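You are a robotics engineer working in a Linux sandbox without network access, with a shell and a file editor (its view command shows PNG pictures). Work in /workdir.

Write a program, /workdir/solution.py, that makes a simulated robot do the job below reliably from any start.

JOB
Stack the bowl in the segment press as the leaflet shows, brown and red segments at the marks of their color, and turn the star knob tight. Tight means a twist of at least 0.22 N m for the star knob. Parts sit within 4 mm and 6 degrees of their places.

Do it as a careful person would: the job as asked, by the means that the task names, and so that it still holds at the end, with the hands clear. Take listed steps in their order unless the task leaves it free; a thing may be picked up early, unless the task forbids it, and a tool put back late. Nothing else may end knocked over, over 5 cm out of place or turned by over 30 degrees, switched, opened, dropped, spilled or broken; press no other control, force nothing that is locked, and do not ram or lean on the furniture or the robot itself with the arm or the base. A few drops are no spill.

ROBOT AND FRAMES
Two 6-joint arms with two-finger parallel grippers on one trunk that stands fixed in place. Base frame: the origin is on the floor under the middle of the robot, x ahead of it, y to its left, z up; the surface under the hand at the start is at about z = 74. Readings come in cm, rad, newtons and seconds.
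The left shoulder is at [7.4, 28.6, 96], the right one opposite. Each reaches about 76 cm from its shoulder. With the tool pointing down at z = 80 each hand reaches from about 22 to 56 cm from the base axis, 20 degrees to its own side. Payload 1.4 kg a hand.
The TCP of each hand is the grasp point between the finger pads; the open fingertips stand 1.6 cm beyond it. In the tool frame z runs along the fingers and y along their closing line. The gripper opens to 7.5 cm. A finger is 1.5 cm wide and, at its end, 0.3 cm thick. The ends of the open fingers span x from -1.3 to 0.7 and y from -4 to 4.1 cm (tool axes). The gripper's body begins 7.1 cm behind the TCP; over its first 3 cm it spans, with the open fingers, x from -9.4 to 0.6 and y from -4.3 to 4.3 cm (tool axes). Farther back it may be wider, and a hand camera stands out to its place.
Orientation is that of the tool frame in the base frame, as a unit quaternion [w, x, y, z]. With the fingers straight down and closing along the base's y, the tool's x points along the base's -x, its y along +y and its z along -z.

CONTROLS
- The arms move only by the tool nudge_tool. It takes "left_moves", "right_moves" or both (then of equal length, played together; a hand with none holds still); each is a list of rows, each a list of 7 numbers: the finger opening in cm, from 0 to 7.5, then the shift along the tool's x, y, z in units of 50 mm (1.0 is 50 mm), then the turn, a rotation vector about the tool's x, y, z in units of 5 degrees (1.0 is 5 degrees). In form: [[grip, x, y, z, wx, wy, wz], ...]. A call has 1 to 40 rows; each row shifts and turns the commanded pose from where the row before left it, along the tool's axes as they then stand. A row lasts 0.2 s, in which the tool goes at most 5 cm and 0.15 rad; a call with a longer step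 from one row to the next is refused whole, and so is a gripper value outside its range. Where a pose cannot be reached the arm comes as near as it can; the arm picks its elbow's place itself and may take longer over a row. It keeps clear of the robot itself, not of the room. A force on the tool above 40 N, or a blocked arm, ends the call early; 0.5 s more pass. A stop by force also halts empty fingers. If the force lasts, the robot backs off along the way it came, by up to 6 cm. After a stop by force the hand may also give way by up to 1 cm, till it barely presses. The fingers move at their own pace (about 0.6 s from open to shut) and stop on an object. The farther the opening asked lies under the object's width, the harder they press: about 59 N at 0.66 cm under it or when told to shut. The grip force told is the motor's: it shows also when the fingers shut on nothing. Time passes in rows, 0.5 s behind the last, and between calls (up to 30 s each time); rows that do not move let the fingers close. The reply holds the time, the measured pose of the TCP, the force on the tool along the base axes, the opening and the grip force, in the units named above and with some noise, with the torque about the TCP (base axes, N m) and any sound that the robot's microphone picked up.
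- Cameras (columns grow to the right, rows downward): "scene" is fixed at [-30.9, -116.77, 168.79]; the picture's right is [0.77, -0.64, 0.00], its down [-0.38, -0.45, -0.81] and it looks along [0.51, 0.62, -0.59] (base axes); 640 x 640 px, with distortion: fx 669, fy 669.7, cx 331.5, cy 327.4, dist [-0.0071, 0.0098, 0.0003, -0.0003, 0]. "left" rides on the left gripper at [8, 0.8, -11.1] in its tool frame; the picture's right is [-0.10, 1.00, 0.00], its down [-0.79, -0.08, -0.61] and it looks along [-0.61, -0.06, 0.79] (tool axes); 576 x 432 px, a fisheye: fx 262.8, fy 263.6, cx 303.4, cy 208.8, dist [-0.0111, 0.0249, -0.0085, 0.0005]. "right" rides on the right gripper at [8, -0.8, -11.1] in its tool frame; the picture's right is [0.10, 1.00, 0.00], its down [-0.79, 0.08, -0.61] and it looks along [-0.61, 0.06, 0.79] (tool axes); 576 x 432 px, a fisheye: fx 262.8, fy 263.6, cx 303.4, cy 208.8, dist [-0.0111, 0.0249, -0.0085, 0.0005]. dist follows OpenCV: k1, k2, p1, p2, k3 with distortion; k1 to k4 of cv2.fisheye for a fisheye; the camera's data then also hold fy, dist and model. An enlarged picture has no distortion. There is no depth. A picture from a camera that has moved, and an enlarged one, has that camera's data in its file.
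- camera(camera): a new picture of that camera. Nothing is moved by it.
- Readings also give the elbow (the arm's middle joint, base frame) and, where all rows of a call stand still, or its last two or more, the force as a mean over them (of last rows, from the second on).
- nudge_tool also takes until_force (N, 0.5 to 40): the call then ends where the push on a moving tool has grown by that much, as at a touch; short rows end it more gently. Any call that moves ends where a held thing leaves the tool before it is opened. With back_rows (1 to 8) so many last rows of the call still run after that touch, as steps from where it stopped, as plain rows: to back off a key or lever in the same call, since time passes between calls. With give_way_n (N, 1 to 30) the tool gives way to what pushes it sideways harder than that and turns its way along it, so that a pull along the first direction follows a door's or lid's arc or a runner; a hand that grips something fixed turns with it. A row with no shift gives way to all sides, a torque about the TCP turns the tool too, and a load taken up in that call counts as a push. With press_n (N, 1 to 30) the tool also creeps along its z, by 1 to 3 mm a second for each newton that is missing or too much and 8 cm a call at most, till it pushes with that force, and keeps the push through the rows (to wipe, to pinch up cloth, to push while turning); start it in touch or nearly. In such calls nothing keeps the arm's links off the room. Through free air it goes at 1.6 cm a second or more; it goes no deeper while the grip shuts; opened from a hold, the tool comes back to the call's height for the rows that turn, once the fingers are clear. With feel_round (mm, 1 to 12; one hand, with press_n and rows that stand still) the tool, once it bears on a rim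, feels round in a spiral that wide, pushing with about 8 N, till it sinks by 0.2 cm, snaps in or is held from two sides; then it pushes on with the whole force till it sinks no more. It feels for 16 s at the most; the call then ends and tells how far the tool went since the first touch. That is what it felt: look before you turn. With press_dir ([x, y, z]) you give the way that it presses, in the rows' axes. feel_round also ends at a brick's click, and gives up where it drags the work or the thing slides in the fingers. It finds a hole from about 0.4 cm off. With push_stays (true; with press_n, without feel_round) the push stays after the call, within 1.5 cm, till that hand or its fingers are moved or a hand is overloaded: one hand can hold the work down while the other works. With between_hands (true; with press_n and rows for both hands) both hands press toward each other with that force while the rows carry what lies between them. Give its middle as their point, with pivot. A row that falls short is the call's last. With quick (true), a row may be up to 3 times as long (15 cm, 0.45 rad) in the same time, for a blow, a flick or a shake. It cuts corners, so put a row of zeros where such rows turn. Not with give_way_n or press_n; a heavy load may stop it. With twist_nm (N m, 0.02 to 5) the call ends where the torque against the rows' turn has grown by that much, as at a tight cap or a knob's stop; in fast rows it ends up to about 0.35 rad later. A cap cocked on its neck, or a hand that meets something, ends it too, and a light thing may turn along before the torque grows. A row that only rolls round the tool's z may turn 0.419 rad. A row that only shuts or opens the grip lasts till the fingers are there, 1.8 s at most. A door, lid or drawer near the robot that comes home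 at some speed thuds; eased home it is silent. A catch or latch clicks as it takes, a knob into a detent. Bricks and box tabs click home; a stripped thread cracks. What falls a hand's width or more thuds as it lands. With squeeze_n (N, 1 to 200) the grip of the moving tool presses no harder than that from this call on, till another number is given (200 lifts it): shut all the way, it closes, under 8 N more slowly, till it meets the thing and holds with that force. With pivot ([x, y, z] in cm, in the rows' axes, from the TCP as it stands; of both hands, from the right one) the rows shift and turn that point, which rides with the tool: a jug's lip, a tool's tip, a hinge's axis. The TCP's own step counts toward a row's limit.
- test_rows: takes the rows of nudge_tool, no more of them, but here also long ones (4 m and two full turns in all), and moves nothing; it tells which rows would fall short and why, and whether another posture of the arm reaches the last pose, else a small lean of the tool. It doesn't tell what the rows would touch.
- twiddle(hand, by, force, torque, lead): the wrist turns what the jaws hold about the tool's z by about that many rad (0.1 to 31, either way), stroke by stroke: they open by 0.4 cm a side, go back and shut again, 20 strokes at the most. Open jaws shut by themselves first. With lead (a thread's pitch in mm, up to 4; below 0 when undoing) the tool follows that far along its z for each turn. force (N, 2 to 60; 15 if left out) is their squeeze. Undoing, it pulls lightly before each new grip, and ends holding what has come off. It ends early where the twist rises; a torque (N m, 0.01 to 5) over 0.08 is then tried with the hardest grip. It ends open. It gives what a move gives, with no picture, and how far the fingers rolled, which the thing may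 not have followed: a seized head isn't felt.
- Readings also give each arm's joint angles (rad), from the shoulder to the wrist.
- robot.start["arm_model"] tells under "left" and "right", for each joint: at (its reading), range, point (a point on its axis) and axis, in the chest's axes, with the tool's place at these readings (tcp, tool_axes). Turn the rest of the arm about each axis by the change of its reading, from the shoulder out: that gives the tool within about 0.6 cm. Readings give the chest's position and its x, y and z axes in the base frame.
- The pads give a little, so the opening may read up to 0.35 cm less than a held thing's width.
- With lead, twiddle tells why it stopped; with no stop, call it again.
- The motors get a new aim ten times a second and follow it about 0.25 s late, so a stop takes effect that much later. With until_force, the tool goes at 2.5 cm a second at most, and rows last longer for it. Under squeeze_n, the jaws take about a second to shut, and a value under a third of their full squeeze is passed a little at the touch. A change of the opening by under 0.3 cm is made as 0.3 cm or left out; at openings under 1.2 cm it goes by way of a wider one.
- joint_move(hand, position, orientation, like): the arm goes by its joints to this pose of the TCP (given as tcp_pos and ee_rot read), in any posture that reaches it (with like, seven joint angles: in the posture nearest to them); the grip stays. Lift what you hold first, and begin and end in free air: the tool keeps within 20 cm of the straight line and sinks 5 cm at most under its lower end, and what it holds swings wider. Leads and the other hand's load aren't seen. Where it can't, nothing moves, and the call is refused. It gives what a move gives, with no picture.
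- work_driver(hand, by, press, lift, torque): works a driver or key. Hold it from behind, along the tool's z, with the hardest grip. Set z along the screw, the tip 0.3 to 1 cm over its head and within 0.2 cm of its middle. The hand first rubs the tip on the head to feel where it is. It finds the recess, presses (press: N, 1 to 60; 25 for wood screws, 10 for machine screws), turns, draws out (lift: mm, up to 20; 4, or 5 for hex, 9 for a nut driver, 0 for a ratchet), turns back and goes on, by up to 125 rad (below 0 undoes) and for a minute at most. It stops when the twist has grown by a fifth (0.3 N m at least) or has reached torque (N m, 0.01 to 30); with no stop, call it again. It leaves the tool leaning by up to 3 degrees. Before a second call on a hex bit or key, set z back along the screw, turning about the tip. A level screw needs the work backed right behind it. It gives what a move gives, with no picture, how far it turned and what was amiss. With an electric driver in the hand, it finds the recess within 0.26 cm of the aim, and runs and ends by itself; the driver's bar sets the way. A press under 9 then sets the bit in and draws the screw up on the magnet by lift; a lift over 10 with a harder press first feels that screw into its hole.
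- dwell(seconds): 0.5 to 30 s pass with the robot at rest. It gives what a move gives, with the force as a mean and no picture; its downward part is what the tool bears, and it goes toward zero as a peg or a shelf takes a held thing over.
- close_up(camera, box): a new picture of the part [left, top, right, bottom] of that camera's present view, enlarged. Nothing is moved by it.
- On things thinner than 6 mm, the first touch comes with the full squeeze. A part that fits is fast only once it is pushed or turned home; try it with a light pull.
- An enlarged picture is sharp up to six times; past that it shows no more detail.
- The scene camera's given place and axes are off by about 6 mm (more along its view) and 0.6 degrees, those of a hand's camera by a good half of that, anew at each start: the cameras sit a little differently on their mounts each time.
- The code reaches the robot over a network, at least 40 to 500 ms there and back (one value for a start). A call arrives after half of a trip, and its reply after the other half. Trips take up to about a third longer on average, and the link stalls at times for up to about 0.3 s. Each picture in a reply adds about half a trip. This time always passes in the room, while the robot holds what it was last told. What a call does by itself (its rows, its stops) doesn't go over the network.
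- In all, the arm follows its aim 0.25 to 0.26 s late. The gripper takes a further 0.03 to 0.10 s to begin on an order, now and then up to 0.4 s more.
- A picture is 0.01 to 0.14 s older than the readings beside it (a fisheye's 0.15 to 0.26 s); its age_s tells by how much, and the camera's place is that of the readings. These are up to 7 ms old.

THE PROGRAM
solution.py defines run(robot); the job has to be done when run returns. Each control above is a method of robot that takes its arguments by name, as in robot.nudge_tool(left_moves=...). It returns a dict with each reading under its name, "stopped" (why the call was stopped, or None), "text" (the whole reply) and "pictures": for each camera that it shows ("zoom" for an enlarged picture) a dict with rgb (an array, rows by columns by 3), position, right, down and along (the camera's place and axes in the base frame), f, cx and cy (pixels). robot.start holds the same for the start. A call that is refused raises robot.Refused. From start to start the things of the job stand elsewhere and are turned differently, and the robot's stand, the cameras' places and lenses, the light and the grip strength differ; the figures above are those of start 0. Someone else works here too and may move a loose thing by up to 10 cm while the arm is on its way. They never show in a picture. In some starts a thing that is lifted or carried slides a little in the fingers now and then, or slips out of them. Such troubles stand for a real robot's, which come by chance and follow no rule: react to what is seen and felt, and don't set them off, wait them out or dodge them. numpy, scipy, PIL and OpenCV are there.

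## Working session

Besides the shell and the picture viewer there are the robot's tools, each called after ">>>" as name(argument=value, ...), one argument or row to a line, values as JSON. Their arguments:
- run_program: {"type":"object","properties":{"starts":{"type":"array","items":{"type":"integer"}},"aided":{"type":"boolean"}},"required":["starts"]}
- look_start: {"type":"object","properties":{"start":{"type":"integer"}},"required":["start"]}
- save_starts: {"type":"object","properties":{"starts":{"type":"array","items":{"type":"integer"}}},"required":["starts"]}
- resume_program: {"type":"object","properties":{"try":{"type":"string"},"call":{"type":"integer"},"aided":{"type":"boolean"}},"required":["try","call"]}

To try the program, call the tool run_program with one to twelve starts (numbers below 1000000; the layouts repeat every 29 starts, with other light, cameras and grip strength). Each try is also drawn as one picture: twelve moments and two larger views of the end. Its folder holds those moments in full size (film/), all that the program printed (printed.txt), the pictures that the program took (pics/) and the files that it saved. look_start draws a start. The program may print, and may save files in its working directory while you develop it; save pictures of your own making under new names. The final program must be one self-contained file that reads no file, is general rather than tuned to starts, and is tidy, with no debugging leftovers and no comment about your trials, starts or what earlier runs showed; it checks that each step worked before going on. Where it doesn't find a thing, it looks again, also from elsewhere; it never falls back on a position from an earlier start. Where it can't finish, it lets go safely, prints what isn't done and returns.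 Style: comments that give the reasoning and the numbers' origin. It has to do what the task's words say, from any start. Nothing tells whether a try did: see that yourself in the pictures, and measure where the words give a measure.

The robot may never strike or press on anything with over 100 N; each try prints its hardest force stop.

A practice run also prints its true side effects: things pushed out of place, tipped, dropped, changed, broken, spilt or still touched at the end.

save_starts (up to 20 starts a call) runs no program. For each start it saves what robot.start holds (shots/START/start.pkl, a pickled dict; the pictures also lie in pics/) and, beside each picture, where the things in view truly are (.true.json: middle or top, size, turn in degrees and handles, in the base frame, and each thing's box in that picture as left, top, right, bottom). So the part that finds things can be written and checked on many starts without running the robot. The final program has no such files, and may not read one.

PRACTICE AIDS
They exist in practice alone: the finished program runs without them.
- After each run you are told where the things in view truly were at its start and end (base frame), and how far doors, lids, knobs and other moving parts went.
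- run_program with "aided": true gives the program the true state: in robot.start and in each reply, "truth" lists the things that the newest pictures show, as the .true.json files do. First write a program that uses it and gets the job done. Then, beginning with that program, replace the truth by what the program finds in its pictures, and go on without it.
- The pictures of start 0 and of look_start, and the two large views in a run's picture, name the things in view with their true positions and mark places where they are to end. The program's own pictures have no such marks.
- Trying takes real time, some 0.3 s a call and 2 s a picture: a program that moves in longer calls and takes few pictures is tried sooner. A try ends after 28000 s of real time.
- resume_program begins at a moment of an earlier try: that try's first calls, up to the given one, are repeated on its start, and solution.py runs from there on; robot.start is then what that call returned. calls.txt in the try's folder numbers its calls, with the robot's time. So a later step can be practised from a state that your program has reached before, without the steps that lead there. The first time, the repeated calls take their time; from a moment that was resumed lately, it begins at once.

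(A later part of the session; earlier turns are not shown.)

```bash
cd /workdir/dev; python3 - <<'E'
import json,glob
for s in (25,228,257):
  for f in glob.glob(f'../shots/{s}/pics/*.true.json'):
    d=json.load(open(f))
    for t in (d if isinstance(d,list) else d.get('things',d)):
        if 'ring' in str(t).lower() or 'board' in str(t).lower(): print(s,f[-16:],t)
E
grep -n "HOOK\|padauk ring" ../runs/0[23]*/trace.txt | grep -v "refit\|LEFT" | tail -60
```

```text
25 _scene.true.json {'name': 'centering spider', 'centre': [53.8, 0.6, 79.0], 'size': [7.9, 9.2, 7.1], 'yaw': 36.0, 'tilt': 0, 'foot_top_z': [75.5, 82.6], 'box': [329, 206, 365, 245]}
25 _scene.true.json {'name': 'large walnut ring', 'centre': [32.3, -40.0, 76.4], 'size': [15.2, 15.2, 1.9], 'yaw': -90.0, 'tilt': 0, 'foot_top_z': [75.5, 77.4], 'box': [333, 379, 403, 450]}
25 _scene.true.json {'name': 'middle maple ring', 'centre': [40.0, -55.5, 76.4], 'size': [13.0, 13.0, 1.9], 'yaw': -90.0, 'tilt': 0, 'foot_top_z': [75.5, 77.4], 'box': [406, 426, 467, 488]}
25 _right.true.json {'name': 'centering spider', 'centre': [53.8, 0.6, 79.0], 'size': [7.9, 9.2, 7.1], 'yaw': 36.0, 'tilt': 0, 'foot_top_z': [75.5, 82.6], 'box': [402, 204, 436, 250]}
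25 _right.true.json {'name': 'large walnut ring', 'centre': [32.3, -40.0, 76.4], 'size': [15.2, 15.2, 1.9], 'yaw': -90.0, 'tilt': 0, 'foot_top_z': [75.5, 77.4], 'box': [111, 17, 243, 152]}
25 _right.true.json {'name': 'middle maple ring', 'centre': [40.0, -55.5, 76.4], 'size': [13.0, 13.0, 1.9], 'yaw': -90.0, 'tilt': 0, 'foot_top_z': [75.5, 77.4], 'box': [60, 86, 143, 181]}
25 0_left.true.json {'name': 'centering spider', 'centre': [53.8, 0.6, 79.0], 'size': [7.9, 9.2, 7.1], 'yaw': 36.0, 'tilt': 0, 'foot_top_z': [75.5, 82.6], 'box': [246, 230, 296, 287]}
25 0_left.true.json {'name': 'large walnut ring', 'centre': [32.3, -40.0, 76.4], 'size': [15.2, 15.2, 1.9], 'yaw': -90.0, 'tilt': 0, 'foot_top_z': [75.5, 77.4], 'box': [31, 143, 96, 225]}
25 0_left.true.json {'name': 'middle maple ring', 'centre': [40.0, -55.5, 76.4], 'size': [13.0, 13.0, 1.9], 'yaw': -90.0, 'tilt': 0, 'foot_top_z': [75.5, 77.4], 'box': [24, 200, 67, 251]}
228 _scene.true.json {'name': 'centering spider', 'centre': [53.8, 0.6, 79.0], 'size': [7.9, 9.2, 7.1], 'yaw': 36.0, 'tilt': 0, 'foot_top_z': [75.5, 82.6], 'box': [222, 257, 265, 304]}
228 _scene.true.json {'name': 'large walnut ring', 'centre': [32.3, -40.0, 76.4], 'size': [15.2, 15.2, 1.9], 'yaw': -90.0, 'tilt': 0, 'foot_top_z': [75.5, 77.4], 'box': [427, 330, 488, 407]}
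228 _scene.true.json {'name': 'middle maple ring', 'centre': [40.0, -55.5, 76.4], 'size': [13.0, 13.0, 1.9], 'yaw': -90.0, 'tilt': 0, 'foot_top_z': [75.5, 77.4], 'box': [486, 296, 557, 362]}
228 _right.true.json {'name': 'centering spider', 'centre': [53.8, 0.6, 79.0], 'size': [7.9, 9.2, 7.1], 'yaw': 36.0, 'tilt': 0, 'foot_top_z': [75.5, 82.6], 'box': [378, 186, 423, 238]}
228 _right.true.json {'name': 'large walnut ring', 'centre': [32.3, -40.0, 76.4], 'size': [15.2, 15.2, 1.9], 'yaw': -90.0, 'tilt': 0, 'foot_top_z': [75.5, 77.4], 'box': [125, 16, 244, 136]}
228 _right.true.json {'name': 'middle maple ring', 'centre': [40.0, -55.5, 76.4], 'size': [13.0, 13.0, 1.9], 'yaw': -90.0, 'tilt': 0, 'foot_top_z': [75.5, 77.4], 'box': [74, 76, 153, 166]}
228 0_left.true.json {'name': 'centering spider', 'centre': [53.8, 0.6, 79.0], 'size': [7.9, 9.2, 7.1], 'yaw': 36.0, 'tilt': 0, 'foot_top_z': [75.5, 82.6], 'box': [257, 225, 307, 282]}
228 0_left.true.json {'name': 'large walnut ring', 'centre': [32.3, -40.0, 76.4], 'size': [15.2, 15.2, 1.9], 'yaw': -90.0, 'tilt': 0, 'foot_top_z': [75.5, 77.4], 'box': [39, 136, 107, 219]}
228 0_left.true.json {'name': 'middle maple ring', 'centre': [40.0, -55.5, 76.4], 'size': [13.0, 13.0, 1.9], 'yaw': -90.0, 'tilt': 0, 'foot_top_z': [75.5, 77.4], 'box': [30, 194, 74, 246]}
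257 _scene.true.json {'name': 'centering spider', 'centre': [53.8, 0.6, 79.0], 'size': [7.9, 9.2, 7.1], 'yaw': 36.0, 'tilt': 0, 'foot_top_z': [75.5, 82.6], 'box': [245, 224, 285, 269]}
257 _scene.true.json {'name': 'large walnut ring', 'centre': [32.3, -40.0, 76.4], 'size': [15.2, 15.2, 1.9], 'yaw': -90.0, 'tilt': 0, 'foot_top_z': [75.5, 77.4], 'box': [414, 327, 486, 406]}
257 _scene.true.json {'name': 'middle maple ring', 'centre': [40.0, -55.5, 76.4], 'size': [13.0, 13.0, 1.9], 'yaw': -90.0, 'tilt': 0, 'foot_top_z': [75.5, 77.4], 'box': [491, 303, 561, 370]}
257 _right.true.json {'name': 'centering spider', 'centre': [53.8, 0.6, 79.0], 'size': [7.9, 9.2, 7.1], 'yaw': 36.0, 'tilt': 0, 'foot_top_z': [75.5, 82.6], 'box': [399, 198, 430, 241]}
257 _right.true.json {'name': 'large walnut ring', 'centre': [32.3, -40.0, 76.4], 'size': [15.2, 15.2, 1.9], 'yaw': -90.0, 'tilt': 0, 'foot_top_z': [75.5, 77.4], 'box': [100, 9, 234, 148]}
257 _right.true.json {'name': 'middle maple ring', 'centre': [40.0, -55.5, 76.4], 'size': [13.0, 13.0, 1.9], 'yaw': -90.0, 'tilt': 0, 'foot_top_z': [75.5, 77.4], 'box': [51, 81, 135, 178]}
257 0_left.true.json {'name': 'centering spider', 'centre': [53.8, 0.6, 79.0], 'size': [7.9, 9.2, 7.1], 'yaw': 36.0, 'tilt': 0, 'foot_top_z': [75.5, 82.6], 'box': [255, 227, 305, 283]}
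257 0_left.true.json {'name': 'large walnut ring', 'centre': [32.3, -40.0, 76.4], 'size': [15.2, 15.2, 1.9], 'yaw': -90.0, 'tilt': 0, 'foot_top_z': [75.5, 77.4], 'box': [34, 137, 102, 221]}
257 0_left.true.json {'name': 'middle maple ring', 'centre': [40.0, -55.5, 76.4], 'size': [13.0, 13.0, 1.9], 'yaw': -90.0, 'tilt': 0, 'foot_top_z': [75.5, 77.4], 'box': [27, 196, 71, 248]}
../runs/029_start112/trace.txt:289:1023.5 z224 PLAN [call 616] padauk ring [ 58.4 -58.7  76.7] t1 lean 30 pinch 3 right -> seat 0 effort 0 lean 30 cost 18 cpu 88 wall 1387
../runs/029_start113/trace.txt:260: 965.5 z209 PLAN [call 570] padauk ring [ 55.5 -66.4  76.4] t0 lean 35 pinch 5 right -> seat 0 effort 0 lean 35 cost 19 cpu 76 wall 1342
../runs/029_start114/trace.txt:282: 834.5 z218 PLAN [call 583] padauk ring [ 65.7 -58.9  76.2] t1 lean 45 pinch 5 right -> seat 0 effort 2 lean 45 cost 26 cpu 87 wall 1304
../runs/029_start115/trace.txt:357:1180.9 z271 PLAN [call 723] padauk ring [ 65.6 -59.9  76.5] t1 lean 50 pinch 5 right -> seat 0 effort 0 lean 50 cost 26 cpu 89 wall 1694
../runs/029_start116/trace.txt:327:1077.0 z249 HOOK [ 65.5 -65.1  78.2] [ 0.6 -0.4 -0.7] [-3.1  8.5 -0.7]
../runs/029_start116/trace.txt:328:1098.1 z249 REVIEW padauk ring
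../runs/029_start116/trace.txt:331:1103.2 z250 PLAN [call 658] padauk ring [ 64.1 -58.2  77. ] t1 lean 40 pinch 3 right -> seat 0 effort 0 lean 40 cost 21 cpu 91 wall 1550
../runs/029_start122/trace.txt:450:1524.1 z344 HOOK [ 66.5 -56.6  78.6] [ 0.5 -0.2 -0.8] [-8.2  3.6 -0.9]
../runs/029_start122/trace.txt:451:1537.8 z344 REVIEW padauk ring
../runs/029_start122/trace.txt:453:1542.5 z345 PLAN [call 840] padauk ring [ 62.  -54.6  76.7] t1 lean 31 pinch 3 right -> seat 0 effort 0 lean 30 cost 18 cpu 114 wall 2326
../runs/029_start124/trace.txt:474:1548.1 z365 HOOK [ 71.1 -58.4  78.3] [ 0.7 -0.3 -0.6] [-8.7 -2.5 -0.9]
../runs/029_start124/trace.txt:475:1562.9 z365 REVIEW padauk ring
../runs/029_start124/trace.txt:478:1566.2 z366 PLAN [call 953] padauk ring [ 65.6 -61.1  77. ] t1 lean 46 pinch 4 right -> seat 0 effort 0 lean 45 cost 25 cpu 115 wall 2141
../runs/029_start126/trace.txt:449:1355.0 z336 HOOK [ 65.3 -64.1  78.4] [ 0.6 -0.4 -0.7] [-8.9 -1.5 -2.5]
../runs/029_start126/trace.txt:450:1377.3 z336 REVIEW padauk ring
../runs/029_start126/trace.txt:453:1397.8 z338 HOOK [ 61.9 -66.1  78.3] [ 0.6 -0.4 -0.7] [-7.6  4.9 -0.7]
../runs/029_start126/trace.txt:454:1412.0 z338 REVIEW padauk ring
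../runs/029_start126/trace.txt:456:1416.2 z339 PLAN [call 863] padauk ring [ 57.7 -63.4  77. ] t1 lean 40 pinch 3 right -> seat 0 effort 0 lean 40 cost 20 cpu 126 wall 2053
../runs/030_start146/trace.txt:339:1061.5 z262 PLAN [call 687] padauk ring [ 63.7 -60.5  76.4] t0 lean 45 pinch 5 right -> seat 0 effort 0 lean 45 cost 24 cpu 120 wall 1609
../runs/030_start147/trace.txt:552:1860.3 z424 PLAN [call 1053] padauk ring [ 62.  -60.   76.6] t0 lean 40 pinch 3 right -> seat 0 effort 0 lean 40 cost 20 cpu 124 wall 2532
../runs/030_start149/trace.txt:357:1218.8 z271 PLAN [call 715] padauk ring [ 63.7 -56.6  76.5] t1 lean 40 pinch 3 right -> seat 0 effort 0 lean 40 cost 20 cpu 113 wall 1758
../runs/030_start150/trace.txt:327:1064.5 z253 PLAN [call 674] padauk ring [ 58.7 -60.8  76.5] t0 lean 30 pinch 3 right -> seat 0 effort 0 lean 30 cost 18 cpu 104 wall 1536
../runs/030_start152/trace.txt:387:1316.0 z313 PLAN [call 792] padauk ring [ 67.1 -11.6  75.7] t14 lean 38 pinch 5 right -> [48.5 10.5] t0 effort 2 lean 50 cost 39 cpu 127 wall 1873
../runs/030_start152/trace.txt:393:1364.3 z315 HUNT padauk ring [37.8  2.8 77.7] False
../runs/030_start152/trace.txt:395:1377.0 z316 PLAN [call 808] padauk ring [37.7  2.8 76.8] t1 lean 9 pinch 1 left -> seat 0 effort 0 lean 10 cost 13 cpu 133 wall 1935
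../runs/030_start154/trace.txt:317: 953.2 z248 PLAN [call 641] padauk ring [67.9 -9.4 75.6] t12 lean 40 pinch 5 right -> [53. 12.] t0 effort 1 lean 50 cost 39 cpu 105 wall 1484
../runs/030_start154/trace.txt:320: 967.4 z249 PLAN [call 645] padauk ring [68.1 -9.6 75.4] t11 lean 40 pinch 5 right -> [47.  11.9] t0 effort 2 lean 50 cost 39 cpu 111 wall 1500
../runs/030_start154/trace.txt:326: 997.1 z253 PLAN [call 660] padauk ring [52.1 12.1 76.5] t0 lean 10 pinch 1 left -> seat 0 effort 0 lean 10 cost 13 cpu 114 wall 1540
../runs/030_start156/trace.txt:328:1096.7 z259 PLAN [call 672] padauk ring [ 64.3 -60.1  76.6] t0 lean 45 pinch 4 right -> seat 0 effort 0 lean 45 cost 23 cpu 108 wall 1609
../runs/030_start158/trace.txt:339:1103.7 z259 PLAN [call 694] padauk ring [ 62.7 -57.8  76.5] t0 lean 40 pinch 5 right -> seat 0 effort 0 lean 40 cost 21 cpu 106 wall 1573
../runs/030_start160/trace.txt:279: 921.9 z217 PLAN [call 581] padauk ring [ 65.5 -11.4  76. ] t15 lean 43 pinch 5 right -> [54.5  7.6] t0 effort 1 lean 45 cost 37 cpu 92 wall 1330
../runs/030_start160/trace.txt:285: 962.1 z221 PLAN [call 596] padauk ring [53.8  7.3 76.5] t1 lean 10 pinch 1 left -> seat 0 effort 0 lean 10 cost 13 cpu 100 wall 1382
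../runs/030_start162/trace.txt:380:1147.0 z297 PLAN [call 780] padauk ring [ 62.7 -60.8  76.7] t1 lean 40 pinch 3 right -> seat 0 effort 0 lean 40 cost 21 cpu 106 wall 1605
../runs/030_start168/trace.txt:423:1329.6 z328 PLAN [call 872] padauk ring [ 68.2 -57.9  76.7] t0 lean 50 pinch 28 right -> [48.1 -0.5] t0 effort 2 lean 50 cost 50 cpu 135 wall 1806
../runs/030_start168/trace.txt:429:1367.4 z332 PLAN [call 889] padauk ring [47.8  0.  76.8] t1 lean 10 pinch 1 right -> seat 0 effort 0 lean 10 cost 13 cpu 136 wall 1859
../runs/036_start148/trace.txt:311:1031.6 z242 PLAN [call 647] padauk ring [ 57.9 -59.1  76.8] t0 lean 30 pinch 3 right -> seat 0 effort 0 lean 30 cost 16 cpu 93 wall 1188
../runs/036_start290/trace.txt:366:1299.7 z278 HOOK [ 66.2 -64.1  78.1] [ 0.6 -0.3 -0.7] [-5.9  6.8 -0.5]
../runs/036_start290/trace.txt:367:1320.6 z278 REVIEW padauk ring
../runs/036_start290/trace.txt:370:1326.6 z279 PLAN [call 747] padauk ring [ 63.8 -59.4  77. ] t1 lean 40 pinch 3 right -> seat 0 effort 0 lean 40 cost 21 cpu 91 wall 1495
../runs/036_start296/trace.txt:328:1506.8 z253 HOOK [ 66.2 -56.9  78.6] [ 0.5 -0.2 -0.8] [-8.2  3.7 -0.9]
../runs/036_start296/trace.txt:329:1520.5 z253 REVIEW padauk ring
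../runs/036_start296/trace.txt:332:1525.7 z254 PLAN [call 713] padauk ring [ 61.8 -54.9  76.8] t1 lean 31 pinch 3 right -> seat 0 effort 0 lean 30 cost 17 cpu 104 wall 1596
../runs/036_start298/trace.txt:327:1281.0 z249 HOOK [ 70.8 -58.8  78.2] [ 0.7 -0.3 -0.6] [-8.7 -2.4 -0.8]
../runs/036_start298/trace.txt:328:1295.3 z249 REVIEW padauk ring
../runs/036_start298/trace.txt:331:1298.5 z250 PLAN [call 727] padauk ring [ 63.  -62.   76.9] t1 lean 41 pinch 3 right -> seat 0 effort 0 lean 40 cost 22 cpu 101 wall 1449
../runs/036_start300/trace.txt:317:1181.7 z248 HOOK [ 67.9 -61.6  78.3] [ 0.7 -0.3 -0.7] [-3.6  8.3 -0.9]
../runs/036_start300/trace.txt:318:1194.9 z248 REVIEW padauk ring
../runs/036_start300/trace.txt:321:1199.5 z249 PLAN [call 696] padauk ring [ 66.6 -55.9  76.9] t1 lean 45 pinch 4 right -> seat 0 effort 0 lean 45 cost 24 cpu 98 wall 1377
../runs/036_start302/trace.txt:346:1028.2 z265 PLAN [call 703] padauk ring [ 59.2 -59.4  76.6] t1 lean 30 pinch 3 right -> seat 0 effort 0 lean 30 cost 18 cpu 86 wall 1375
../runs/036_start304/trace.txt:308: 984.7 z239 PLAN [call 633] padauk ring [ 59.2 -60.2  76.6] t0 lean 30 pinch 3 right -> seat 0 effort 0 lean 30 cost 17 cpu 92 wall 1257
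../runs/036_start304/trace.txt:316:1027.7 z243 PLAN [call 650] padauk ring [42.8 -4.4 76.8] t0 lean 10 pinch 1 right -> seat 0 effort 0 lean 10 cost 13 cpu 102 wall 1309
../runs/036_start306/trace.txt:299:1077.6 z243 PLAN [call 664] padauk ring [ 64.  -55.5  76.5] t0 lean 40 pinch 5 right -> seat 0 effort 0 lean 40 cost 21 cpu 104 wall 1321
../runs/036_start308/trace.txt:333:1228.3 z263 PLAN [call 745] padauk ring [ 61.3 -57.6  76.7] t0 lean 35 pinch 3 right -> seat 0 effort 0 lean 35 cost 18 cpu 100 wall 1427
../runs/036_start309/trace.txt:248: 829.0 z204 PLAN [call 554] padauk ring [ 64.3 -13.3  75.6] t13 lean 33 pinch 5 right -> [49.6 10.4] t0 effort 1 lean 45 cost 35 cpu 81 wall 1064
../runs/036_start309/trace.txt:252: 865.1 z208 PLAN [call 570] padauk ring [48.3  9.9 76.4] t1 lean 9 pinch 1 left -> seat 0 effort 0 lean 10 cost 13 cpu 82 wall 1093
../runs/036_start311/trace.txt:279: 993.1 z212 PLAN [call 597] padauk ring [ 64.  -56.7  76.8] t0 lean 40 pinch 3 right -> seat 0 effort 0 lean 40 cost 22 cpu 97 wall 1175
../runs/036_start315/trace.txt:268: 925.2 z217 HOOK False False None
../runs/036_start315/trace.txt:269: 925.2 z217 REVIEW padauk ring
../runs/036_start315/trace.txt:272: 936.7 z218 REVIEW padauk ring
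../runs/036_start315/trace.txt:275: 956.3 z219 REVIEW padauk ring
```

```bash
cd /workdir/dev; cat src/37_parts* src/45_hand*; sed -n 1,140p src/38_find*
```

```text
# ---------------------------------------------------------------------------------------------
# The loose parts. Each has its origin at half height, with z up as it sits in the press.
# ---------------------------------------------------------------------------------------------
# The fingers close along a line through a point, on that width; their tips pass the point by depth.
Pinch = collections.namedtuple("Pinch", "point closing width depth cost")


class Kind:
    """A sort of part.

    folds: how often it repeats in a turn about z (0 if it is round). flips: whether upside down is the same.
    rests: the ways it can lie, as the direction that then points down; it may be put down in the first stands.
    slack: by how many degrees it may be let go tilted and still fall into the intended rest.
    """

    def __init__(self, name, colour, shape, folds, flips, rests, pinches, slack=0, stands=1):
        self.name, self.colour, self.shape, self.folds, self.flips = name, colour, shape, folds, flips
        self.rests, self.slack, self.stands = unit(rests), slack, stands
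        self.pinches = [Pinch(tuple(point), tuple(closing), *rest) for point, closing, *rest in pinches]
        self.solids, self.radius = shape.solids, shape.radius
        self.half = float(shape.corners[:, 2].max())
        steps = folds or 24
        self.symmetries = np.array([spin(Z * 2 * np.pi * k / steps) @ spin(X * np.pi * flip)
                                    for flip in range(1 + flips) for k in range(steps)])

    def drop(self, T):
        """How far its lowest point lies under its origin."""
        return -float((self.shape.corners @ T[2, :3]).min())

    def lying(self, down, yaw):
        """The pose in which it lies on z = 0 with that direction down."""
        R = turn(Z * yaw) @ (turn(X * np.pi) if down[2] > 0.999 else turn_onto(down, -Z))
        return pose(R, Z * self.drop(R))

    def nearest_rest(self, T):
        """The rest that a pose is nearest to, as a direction of this very pose, and the angle to it."""
        down = -T[2, :3]
        rests = np.vstack([self.rests @ S[:3, :3].T for S in self.symmetries])
        best = rests[(rests @ down).argmax()]
        return best, float(np.arccos(min(best @ down, 1.0)))

    def like(self, T, model):
        """The description of pose T, among those that symmetry allows, which is nearest to a model pose."""
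        T = max((T @ S for S in self.symmetries), key=lambda pose_: np.trace(model[:3, :3].T @ pose_[:3, :3]))
        return T if self.folds else T @ spin(Z * yaw_of(inverse(T) @ model))


def cylinder(radius, low, high, sides=24):
    return prism_edges(regular(radius, sides), low, high), [prism_corners(regular(radius, sides), low, high)]


def segment_kind(wood):
    """A twelfth of a ring, with its long face toward +x."""
    polygon = [(-1.2, -1.195), (1.2, -1.84), (1.2, 1.84), (-1.2, 1.195)]
    shape = Shape(prism_edges(polygon, -1.1, 1.1), [prism_corners(polygon, -1.1, 1.1)], 0.15)
    # The fingertips end at half height, over the press's fence. The slanted faces give a poor hold.
    pinches = [(0 * X, X, 2.4, 0.05, 0), (0 * X, Z, 2.2, 0.25, 0), (0 * X, X, 2.4, -0.4, 6), (0 * X, Z, 2.2, -0.4, 6),
               (0.1 * X, Y, 3.4, 0.25, 13)]
    return Kind(wood + " segment", wood, shape, 1, True, [-Z, polar(1, 105 * DEG), X, -X], pinches, 20, 2)


def ring_kind(wood, outer, inner):
    """A twelve-sided ring, 1.9 high; outer and inner are the distances of its flats from the axis."""
    out, hole = (regular(r / np.cos(15 * DEG), 12, 15 * DEG) for r in (outer, inner))
    shape = Shape(prism_edges(out, -0.95, 0.95) + prism_edges(hole[::-1], -0.95, 0.95),
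                  [prism_corners([out[k - 1], out[k], hole[k], hole[k - 1]], -0.95, 0.95) for k in range(12)])
    wall, width = X * (outer + inner) / 2, outer - inner
    pinches = [(wall, X, width, depth, cost) for depth, cost in ((0.45, 0), (0.1, 2), (-0.2, 5))]
    # A finger may be wider than a flat of the hole. Set in its middle, it bears evenly on the two next to it.
    pinches += [(wall + [-0.1, along, 0], X, width + 0.2, depth, cost)
                for along, depth, cost in ((0.2, 0.45, 1), (0.55, 0.45, 1), (0.75, 0.2, 2))]
    return Kind(wood + " ring", wood, shape, 12, True, [-Z], pinches)


def spider_kind():
    """A hub with three fins, whose chamfered steps lie 1 mm inside the three rings."""
    low, profile, steps = -3.55, [(1.0, -3.55)], []
    for radius, top in ((5.1, -0.83), (4.0, 1.1), (3.0, 3.05)):
        corners = [(radius, low), (radius, top - 0.54), (radius - 0.32, top)]
        profile, steps, low = profile + corners, steps + [[(0, low), *corners, (0, top)]], top
    hub, solids = cylinder(1.13, -3.55, 3.55, 16)
    edges = [e for e in hub if e[1][2] > 0] + painted(regular(0.55, 12), 3.55)
    fin = [e for e in prism_edges(profile + [(1.0, low)], -0.31, 0.31) if max(e[0][0], e[1][0]) > 1.1]
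    for angle in np.arange(3) * 120 * DEG:
        T = spin(Z * angle) @ spin(X * 90 * DEG)
        edges += placed(T, fin)
        solids += [carry(T, prism_corners(step, -0.31, 0.31)) for step in steps]
    pinches = [((r, 0, z), Y, 0.62, 0.6, cost) for r, z, cost in ((2.4, 1.2, 0), (2.9, -0.2, 0), (3.8, -1.6, 2))]
    lying = polar(np.cos(15 * DEG), 60 * DEG, np.sin(15 * DEG))
    return Kind("spider", "orange", Shape(edges, solids), 3, False, [-Z, lying], pinches, 15, 2)


def disc_kind():
    (plate, plate_solid), (foot, foot_solid) = cylinder(4.23, -1.5, 0, 36), cylinder(2.41, 0.01, 1.5)
    shape = Shape(plate + foot + painted(regular(0.55, 12), 1.5), plate_solid + foot_solid)
    pinches = [(0.75 * Z, X, 4.8, depth, cost) for depth, cost in ((0.3, 0), (0.0, 2))]
    return Kind("base disc", "walnut", shape, 0, False, [-Z], pinches)


def washer_kind():
    edges, solids = cylinder(1.71, -0.75, 0.75)
    edges += painted(regular(0.57, 12), 0.75) + painted(regular(0.57, 12), -0.75, -Z)
    return Kind("washer", "steel", Shape(edges, solids, 0.1), 0, True, [-Z, X], [(0 * X, X, 3.42, 0.2, 0)], 35)


def knob_kind():
    """A hub under a core with six lobes. Black on black, only its outline and its top's rim can be seen."""
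    hub, solids = cylinder(0.95, -1.45, -0.15, 16)
    edges = [e for e in hub if e[1][2] < -1.4 or e[4]] + painted(regular(1.5), 1.38)
    solids.append(prism_corners(regular(1.45, 12), -0.15, 1.45))
    lobe, (lobe_solid,) = cylinder(0.69, -0.15, 1.3, 16)
    for angle in POCKETS[::2]:
        T = spin(Z * angle) @ shift(X * 1.69)
        edges += placed(T, [e[:4] + (True,) for e in lobe if e[0][0] + e[1][0] > -0.5])
        solids.append(carry(T, lobe_solid))
    # It lies on its hub, on two lobes, on two lobes and the hub's rim, on its top, or on one lobe and the rim.
    rests = [-Z, polar(1, 30 * DEG), polar(0.734, 30 * DEG, -0.679), Z, polar(0.673, 0, -0.74)]
    pinches = [(0.55 * Z, Y, 4.3, 0.7, 0), (0.55 * Z, X, 4.76, 0.7, 2)]
    return Kind("star knob", "black", Shape(edges, solids, 0.1), 6, False, rests, pinches, 10, 3)


MAPLE, WALNUT, PADAUK = (segment_kind(wood) for wood in ("maple", "walnut", "padauk"))
RINGS = [ring_kind("walnut", 7.6, 5.2), ring_kind("maple", 6.5, 4.1), ring_kind("padauk", 5.4, 3.1)]
SPIDER, DISC, WASHER, KNOB = spider_kind(), disc_kind(), washer_kind(), knob_kind()
# How many there are, the largest first: a piece of a ring could otherwise pass for a segment.
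STOCK = {**dict.fromkeys([*RINGS, SPIDER, DISC], 1), MAPLE: 6, WALNUT: 3, PADAUK: 3, KNOB: 1, WASHER: 1}
# ---------------------------------------------------------------------------------------------
# The gripper in its tool frame, from the data sheet and from pictures of it.
# ---------------------------------------------------------------------------------------------
TIP = 1.6
FINGER_FRONT = 0.62
# Sections of a finger: z, x of its back edge, and its inner and outer face's distance from the pad.
FINGER = [(TIP, -0.47, 0.0, 0.28), (0.2, -1.74, 0.01, 0.52), (-1.15, -2.97, 0.09, 0.75), (-4.05, -5.6, 0.1, 1.96),
          (-5.5, -9.4, 0.1, 2.45), (-7.1, -9.4, 0.1, 2.45)]


def finger_solids(opening):
    return [np.array([[x, side * (opening / 2 + y), z] for z, back, inner, outer in pair
                      for x in (back, FINGER_FRONT) for y in (inner, outer)])
            for side in (-1, 1) for pair in (FINGER[0:3:2], FINGER[2:4], FINGER[3:6:2], FINGER[4:6])]


def finger_outline(opening):
    """The lines along which the hand's camera sees the fingers against the background."""
    line = [(-4.83, 0.22, -3.2), (-1.74, 0.01, 0.2), (-0.47, 0.01, TIP), (0.61, 0.01, TIP), (0.61, 0.278, TIP),
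            (0.63, 0.754, -1.15), (0.63, 1.96, -4.05)]
    lines = [(np.array(line) + Y * opening / 2) * [1, side, 1] for side in (-1, 1)]
    edges = [(a, b, X, X, False) for points in lines for a, b in zip(points, points[1:])]
    return Shape(edges, [box(-9, 0, -4, 4, -10, -8)], spacing=0.1)


@functools.lru_cache(maxsize=None)
def hand_solids(tenths, side):
    """Fingers at an opening in mm, the body, the camera on its stalk, the roll motor and a socket."""
    camera = np.array([8, 0.8 if side == "left" else -0.8, -11.1])
    cube = box(-1.3, 1.3, -1.3, 1.3, -1.4, 1.3) @ turn(Y * 142 * DEG).T + camera
    stalk = [end + corner for end in ([-2, 0, -12.6], camera + [0.4, 0, -0.6])
             for corner in box(0, 0.1, -0.7, 0.7, -0.7, 0.7)]
    return Solids(finger_solids(tenths / 10) + [
        box(-9.5, 0.7, -4.4, 4.4, -9.4, -6.5), cube, stalk,
        prism_corners(regular(3.3, 8), -21, -9.4) - 4.4 * X, box(-9.5, -7, -2, 2, -12, -9.4)])


def hand(opening, side):
    return hand_solids(int(round(10 * np.clip(opening, 0, 7.5))), side)
# ---------------------------------------------------------------------------------------------
# Finding the board and the parts in pictures.
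# ---------------------------------------------------------------------------------------------
class Ground:
    """The board of about 86 x 39 cm on the table; its origin is the middle of its top."""

    def __init__(self, views, near):
        """The board is where a frame of the table's green fits round a field without green."""
        cell, corner, self.half = 0.25, np.asarray(near[:2]) - [45, 75], np.array([19.5, 43.0])
        picture, seen = from_above(views, BOARD, corner, (400, 600), cell)
        red_green, green_blue = np.moveaxis(chroma(picture, [1, 1, 1]), -1, 0)
        green = (red_green < -0.07) & (red_green - green_blue < -0.2)
        votes, best = (seen * np.where(green, 1, -0.5)).astype(np.float32), -np.inf
        for yaw in np.arange(-12, 12.1, 0.5) * DEG:
            local = (np.stack(np.mgrid[-130:131, -205:206], -1) * cell) @ turn(Z * yaw)[:2, :2]
            outside = (np.abs(local) - self.half).max(-1)
            scores = cv2.matchTemplate(votes, (np.sign(outside) * (np.abs(outside) < 3)).astype(np.float32),
                                       cv2.TM_CCORR)
            if scores.max() > best:
                best, index = scores.max(), np.unravel_index(scores.argmax(), scores.shape)
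                self.pose = pose(turn(Z * yaw), [*(corner + cell * np.add(index, [130, 205])), BOARD])
        # The table reaches toward the robot as far as most of what is seen before the board is green.
        local = (corner + cell * np.argwhere(seen) - self.pose[:2, 3]) @ self.pose[:2, :2]
        votes = np.where(green[seen], 1, -0.7) * (np.abs(local[:, 1]) < 50)
        front = max(np.arange(-33, -23, 0.25), key=lambda x: votes[local[:, 0] > x].sum() - 3 * x)
        self.field = Solids([box(front - 2.5, 26, -58, 58, -9, 9)])  # a part may stand out over that edge

    def trim(self, views):
        """Move each edge to where the board's grey ends."""
        edges, offsets = np.zeros((2, 2)), np.arange(-2.5, 2.5, 0.1)
        for axis, side in np.ndindex(2, 2):
            along = np.arange(2 - self.half[1 - axis], self.half[1 - axis] - 2, 0.5)
            local = np.zeros((len(offsets), len(along), 3))
            local[..., axis], local[..., 1 - axis] = (2 * side - 1) * (self.half[axis] + offsets[:, None]), along
            votes = -0.01 * np.sign(offsets)
            for view in views:
                pixels = view.project(carry(self.pose, local))
                column, row = np.moveaxis(np.clip(pixels, 0, view.size - 1).astype(int), -1, 0)
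                grey = view.mask("grey")[row, column] & (view.smooth[row, column, 1] > 0.4 * view.grey[1])
                votes += (view.shows(pixels).all(0) * (grey - 0.3)).sum(1)
            edges[axis, side] = self.half[axis] + offsets[np.cumsum(votes).argmax()] + 0.1
        self.pose, self.half = self.pose @ shift([*(edges[:, 1] - edges[:, 0]) / 2, 0]), edges.mean(1)
        self.corners = np.c_[np.multiply(rectangle(-1, 1, -1, 1), self.half), np.zeros(4)]
        self.solids = Solids([prism_corners(self.corners[:, :2], TABLE - BOARD, 0)])

    def outside(self, points):
        """How far points lie outside the board's outline; negative over it."""
        return (np.abs(carry(inverse(self.pose), points)[..., :2]) - self.half).max(-1)

    def level(self, points):
        return np.where(self.outside(points) < 0, BOARD, TABLE)

    def bears(self, kind, T):
        """Whether a part lies plainly on the board or on the table, away from the step between them."""
        height = T[2, 3] - kind.drop(T) - self.level(T[:3, 3])
        return kind.nearest_rest(T)[1] < 0.06 and abs(height) < 0.7 and abs(self.outside(T[:3, 3])) > 0.8

    def hiders(self, view, point, radius):
        """The board, if it may hide the foot of a part beside it; 3 mm nearer, so that its rim is left out too."""
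        back = unit((view.eye - point) * [1, 1, 0])
        behind = self.outside(point) > max(0.7 * radius, self.outside(point + back) + 0.2)
        return [(self.solids, shift(-0.3 * back) @ self.pose)] * bool(behind)

    def grey(self, views):
        """The board's colour in these views; most of it is bare."""
        points = carry(self.pose, [[x, y, 0] for x in range(-18, 19) for y in range(-42, 43)])
        pixels = [(view, view.project(points)) for view in views]
        colours = np.vstack([view.rgb[tuple(p[view.shows(p)].astype(int).T[::-1])] for view, p in pixels]) + 4.0
        hues = chroma(colours, [1, 1, 1])
        return np.median(colours[np.abs(hues - np.median(hues, 0)).max(1) < 0.06], 0)

    def holds(self, points):
        """Whether parts may lie there: on the board or on a strip of the table round it."""
        return self.field.distance(carry(inverse(self.pose), points)) < 0

    def region(self, view, test):
        """The pixels whose point at the board's height passes a test."""
        points = view.on_level(np.stack(np.mgrid[2:view.size:4, 2:view.size:4][::-1], -1), BOARD)
        passed = test(points.reshape(-1, 3)).reshape(points.shape[:2]).astype(np.uint8)
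        return cv2.resize(passed, (view.size, view.size), interpolation=cv2.INTER_NEAREST) > 0

    def colour(self, view, colour):
        """Which pixels have a material's colour, and which of them cannot be told from the board's edge.

        Steel and black are greys. They stand out against the table, and against the board by their brightness.
        """
        if colour not in view.maps:
            if colour in HUES:
                mask = view.mask(colour)
            else:
                value, board = view.smooth.mean(-1), self.region(view, lambda points: self.outside(points) < 0)
                grey, reach = view.mask("grey"), int(5 * view.scale(view.on_level(np.full(2, view.size / 2), BOARD)))
                bare = (grey & board).astype(np.float32) + 1e-3
                for _ in range(2):
                    around = cv2.blur(value * bare, (2 * reach + 1,) * 2) / cv2.blur(bare, (2 * reach + 1,) * 2)
                    bare *= np.where(np.abs(value - around) < 0.15 * around, 1, 0.1)
                if colour == "black":
                    mask = grey & (value < np.where(board, 0.75 * around, 0.7 * view.grey[1]))
                    mask |= value < 0.3 * view.grey[1]  # too dark to have a hue of its own
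                else:
                    mask = np.where(board, (value > 1.12 * around) & (grey | view.mask("green")), grey & (value > 40))
            rim = self.rim(view) if colour in ("maple", "steel") else np.zeros_like(mask)
            view.maps[colour] = mask, rim & ~(mask & (value > 1.12 * around)) if colour == "steel" else rim
        return view.maps[colour]

    def rim(self, view):
        """The pixels of the board's edge, whose plywood looks like maple."""
        mask = np.zeros((view.size, view.size), np.uint8)
        for a, b in zip(self.corners, np.roll(self.corners, -1, 0)):
            line = carry(self.pose, np.linspace(a, b, 30))
            line = line[(line - view.eye) @ view.pose[:3, 2] > 4]
            facing = np.cross(self.pose[:3, :3] @ (b - a), Z) @ (view.eye - carry(self.pose, a)) > 0
            for piece in zip(line, line[1:]):
                pixels = view.project(np.vstack([piece, piece - Z * (BOARD - TABLE) * facing]))
                hull = cv2.convexHull(np.clip(pixels, -3000, 3000).astype(np.int32))
                cv2.fillConvexPoly(mask, hull, 1)
                cv2.polylines(mask, [hull], True, 1, int(np.clip(0.9 * view.scale(piece[0]), 1, 100)))
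        return mask > 0


def in_line(view, point, radius, bodies):
    """The bodies that overlap, as the camera sees them, a ball round a point."""
    ray, out = unit(point - view.eye), []
    for solids, T in bodies:
        middle = carry(T, solids.middle) - view.eye
        if middle @ ray > -solids.radius and norm(np.cross(middle, ray)) < solids.radius + 1.2 * radius:
            out.append((solids, T))
    return out


def covered(view, bodies, grown=0.0):
    """The pixels that show the bodies, or lie within grown cm of them."""
    mask = np.zeros((view.size, view.size), np.uint8)
    for solids, T in bodies:
        middle = carry(T, solids.middle)
        if (middle - view.eye) @ view.pose[:3, 2] > 0.6 * solids.radius:
            pixels = 2 * int(min(grown * view.scale(middle), 25)) + 1
            mask |= cv2.dilate(view.silhouette(solids, T), np.ones((pixels, pixels)))
    return mask > 0
```

```bash
cd /workdir/dev; grep " map" ../runs/029_start112/trace.txt | head -1; ls ../runs/036_start315/film ../runs/036_start315/pics | head -40; cat ../runs/036_start315/printed.txt | head; python3 - <<'E'
from PIL import Image
import glob
f=sorted(glob.glob('../runs/036_start315/film/*'))
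print(f)
E
```

```text
 100.0 z21 map wr[ 32 -40]t1 mr[ 40 -55]t1 pr[ 63 -61]t14 ss[52  0]t0 bd[ 50 -36]t0 ms[32  2]t0 ms[40 -5]t0 ms[37  2]t0 ms[32 -5]t0 ms[24  2]t0 ms[25 -6]t1 ws[32  9]t0 ws[25  9]t1 ws[39  9]t0 ps[20 19]t90 ps[35 22]t0 ps[39 15]t1 sk[ 26 -65]t4 ww[ 25 -53]t0
../runs/036_start315/film:
00_0s.png
01_25s.png
02_76s.png
03_136s.png
04_178s.png
05_229s.png
06_335s.png
07_415s.png
08_516s.png
09_641s.png
10_882s.png
11_988s.png

../runs/036_start315/pics:
000_left.json
000_left.png
000_right.json
000_right.png
000_scene.json
000_scene.png
007_zoom.json
007_zoom.png
010_zoom.json
010_zoom.png
011_zoom.json
011_zoom.png
013_zoom.json
013_zoom.png
014_zoom.json
014_zoom.png
017_zoom.json
017_zoom.png
018_zoom.json
018_zoom.png
023_zoom.json
023_zoom.png
026_zoom.json
026_zoom.png
027_zoom.json
Stopped: no way was found to bring a padauk ring to the press
Not done: 1 x padauk ring not in the press
Not done: 1 x base disc not in the press
Not done: 1 x washer not in the press
Not done: 1 x star knob not in the press
Not done: the star knob is not tight
['../runs/036_start315/film/00_0s.png', '../runs/036_start315/film/01_25s.png', '../runs/036_start315/film/02_76s.png', '../runs/036_start315/film/03_136s.png', '../runs/036_start315/film/04_178s.png', '../runs/036_start315/film/05_229s.png', '../runs/036_start315/film/06_335s.png', '../runs/036_start315/film/07_415s.png', '../runs/036_start315/film/08_516s.png', '../runs/036_start315/film/09_641s.png', '../runs/036_start315/film/10_882s.png', '../runs/036_start315/film/11_988s.png']
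```

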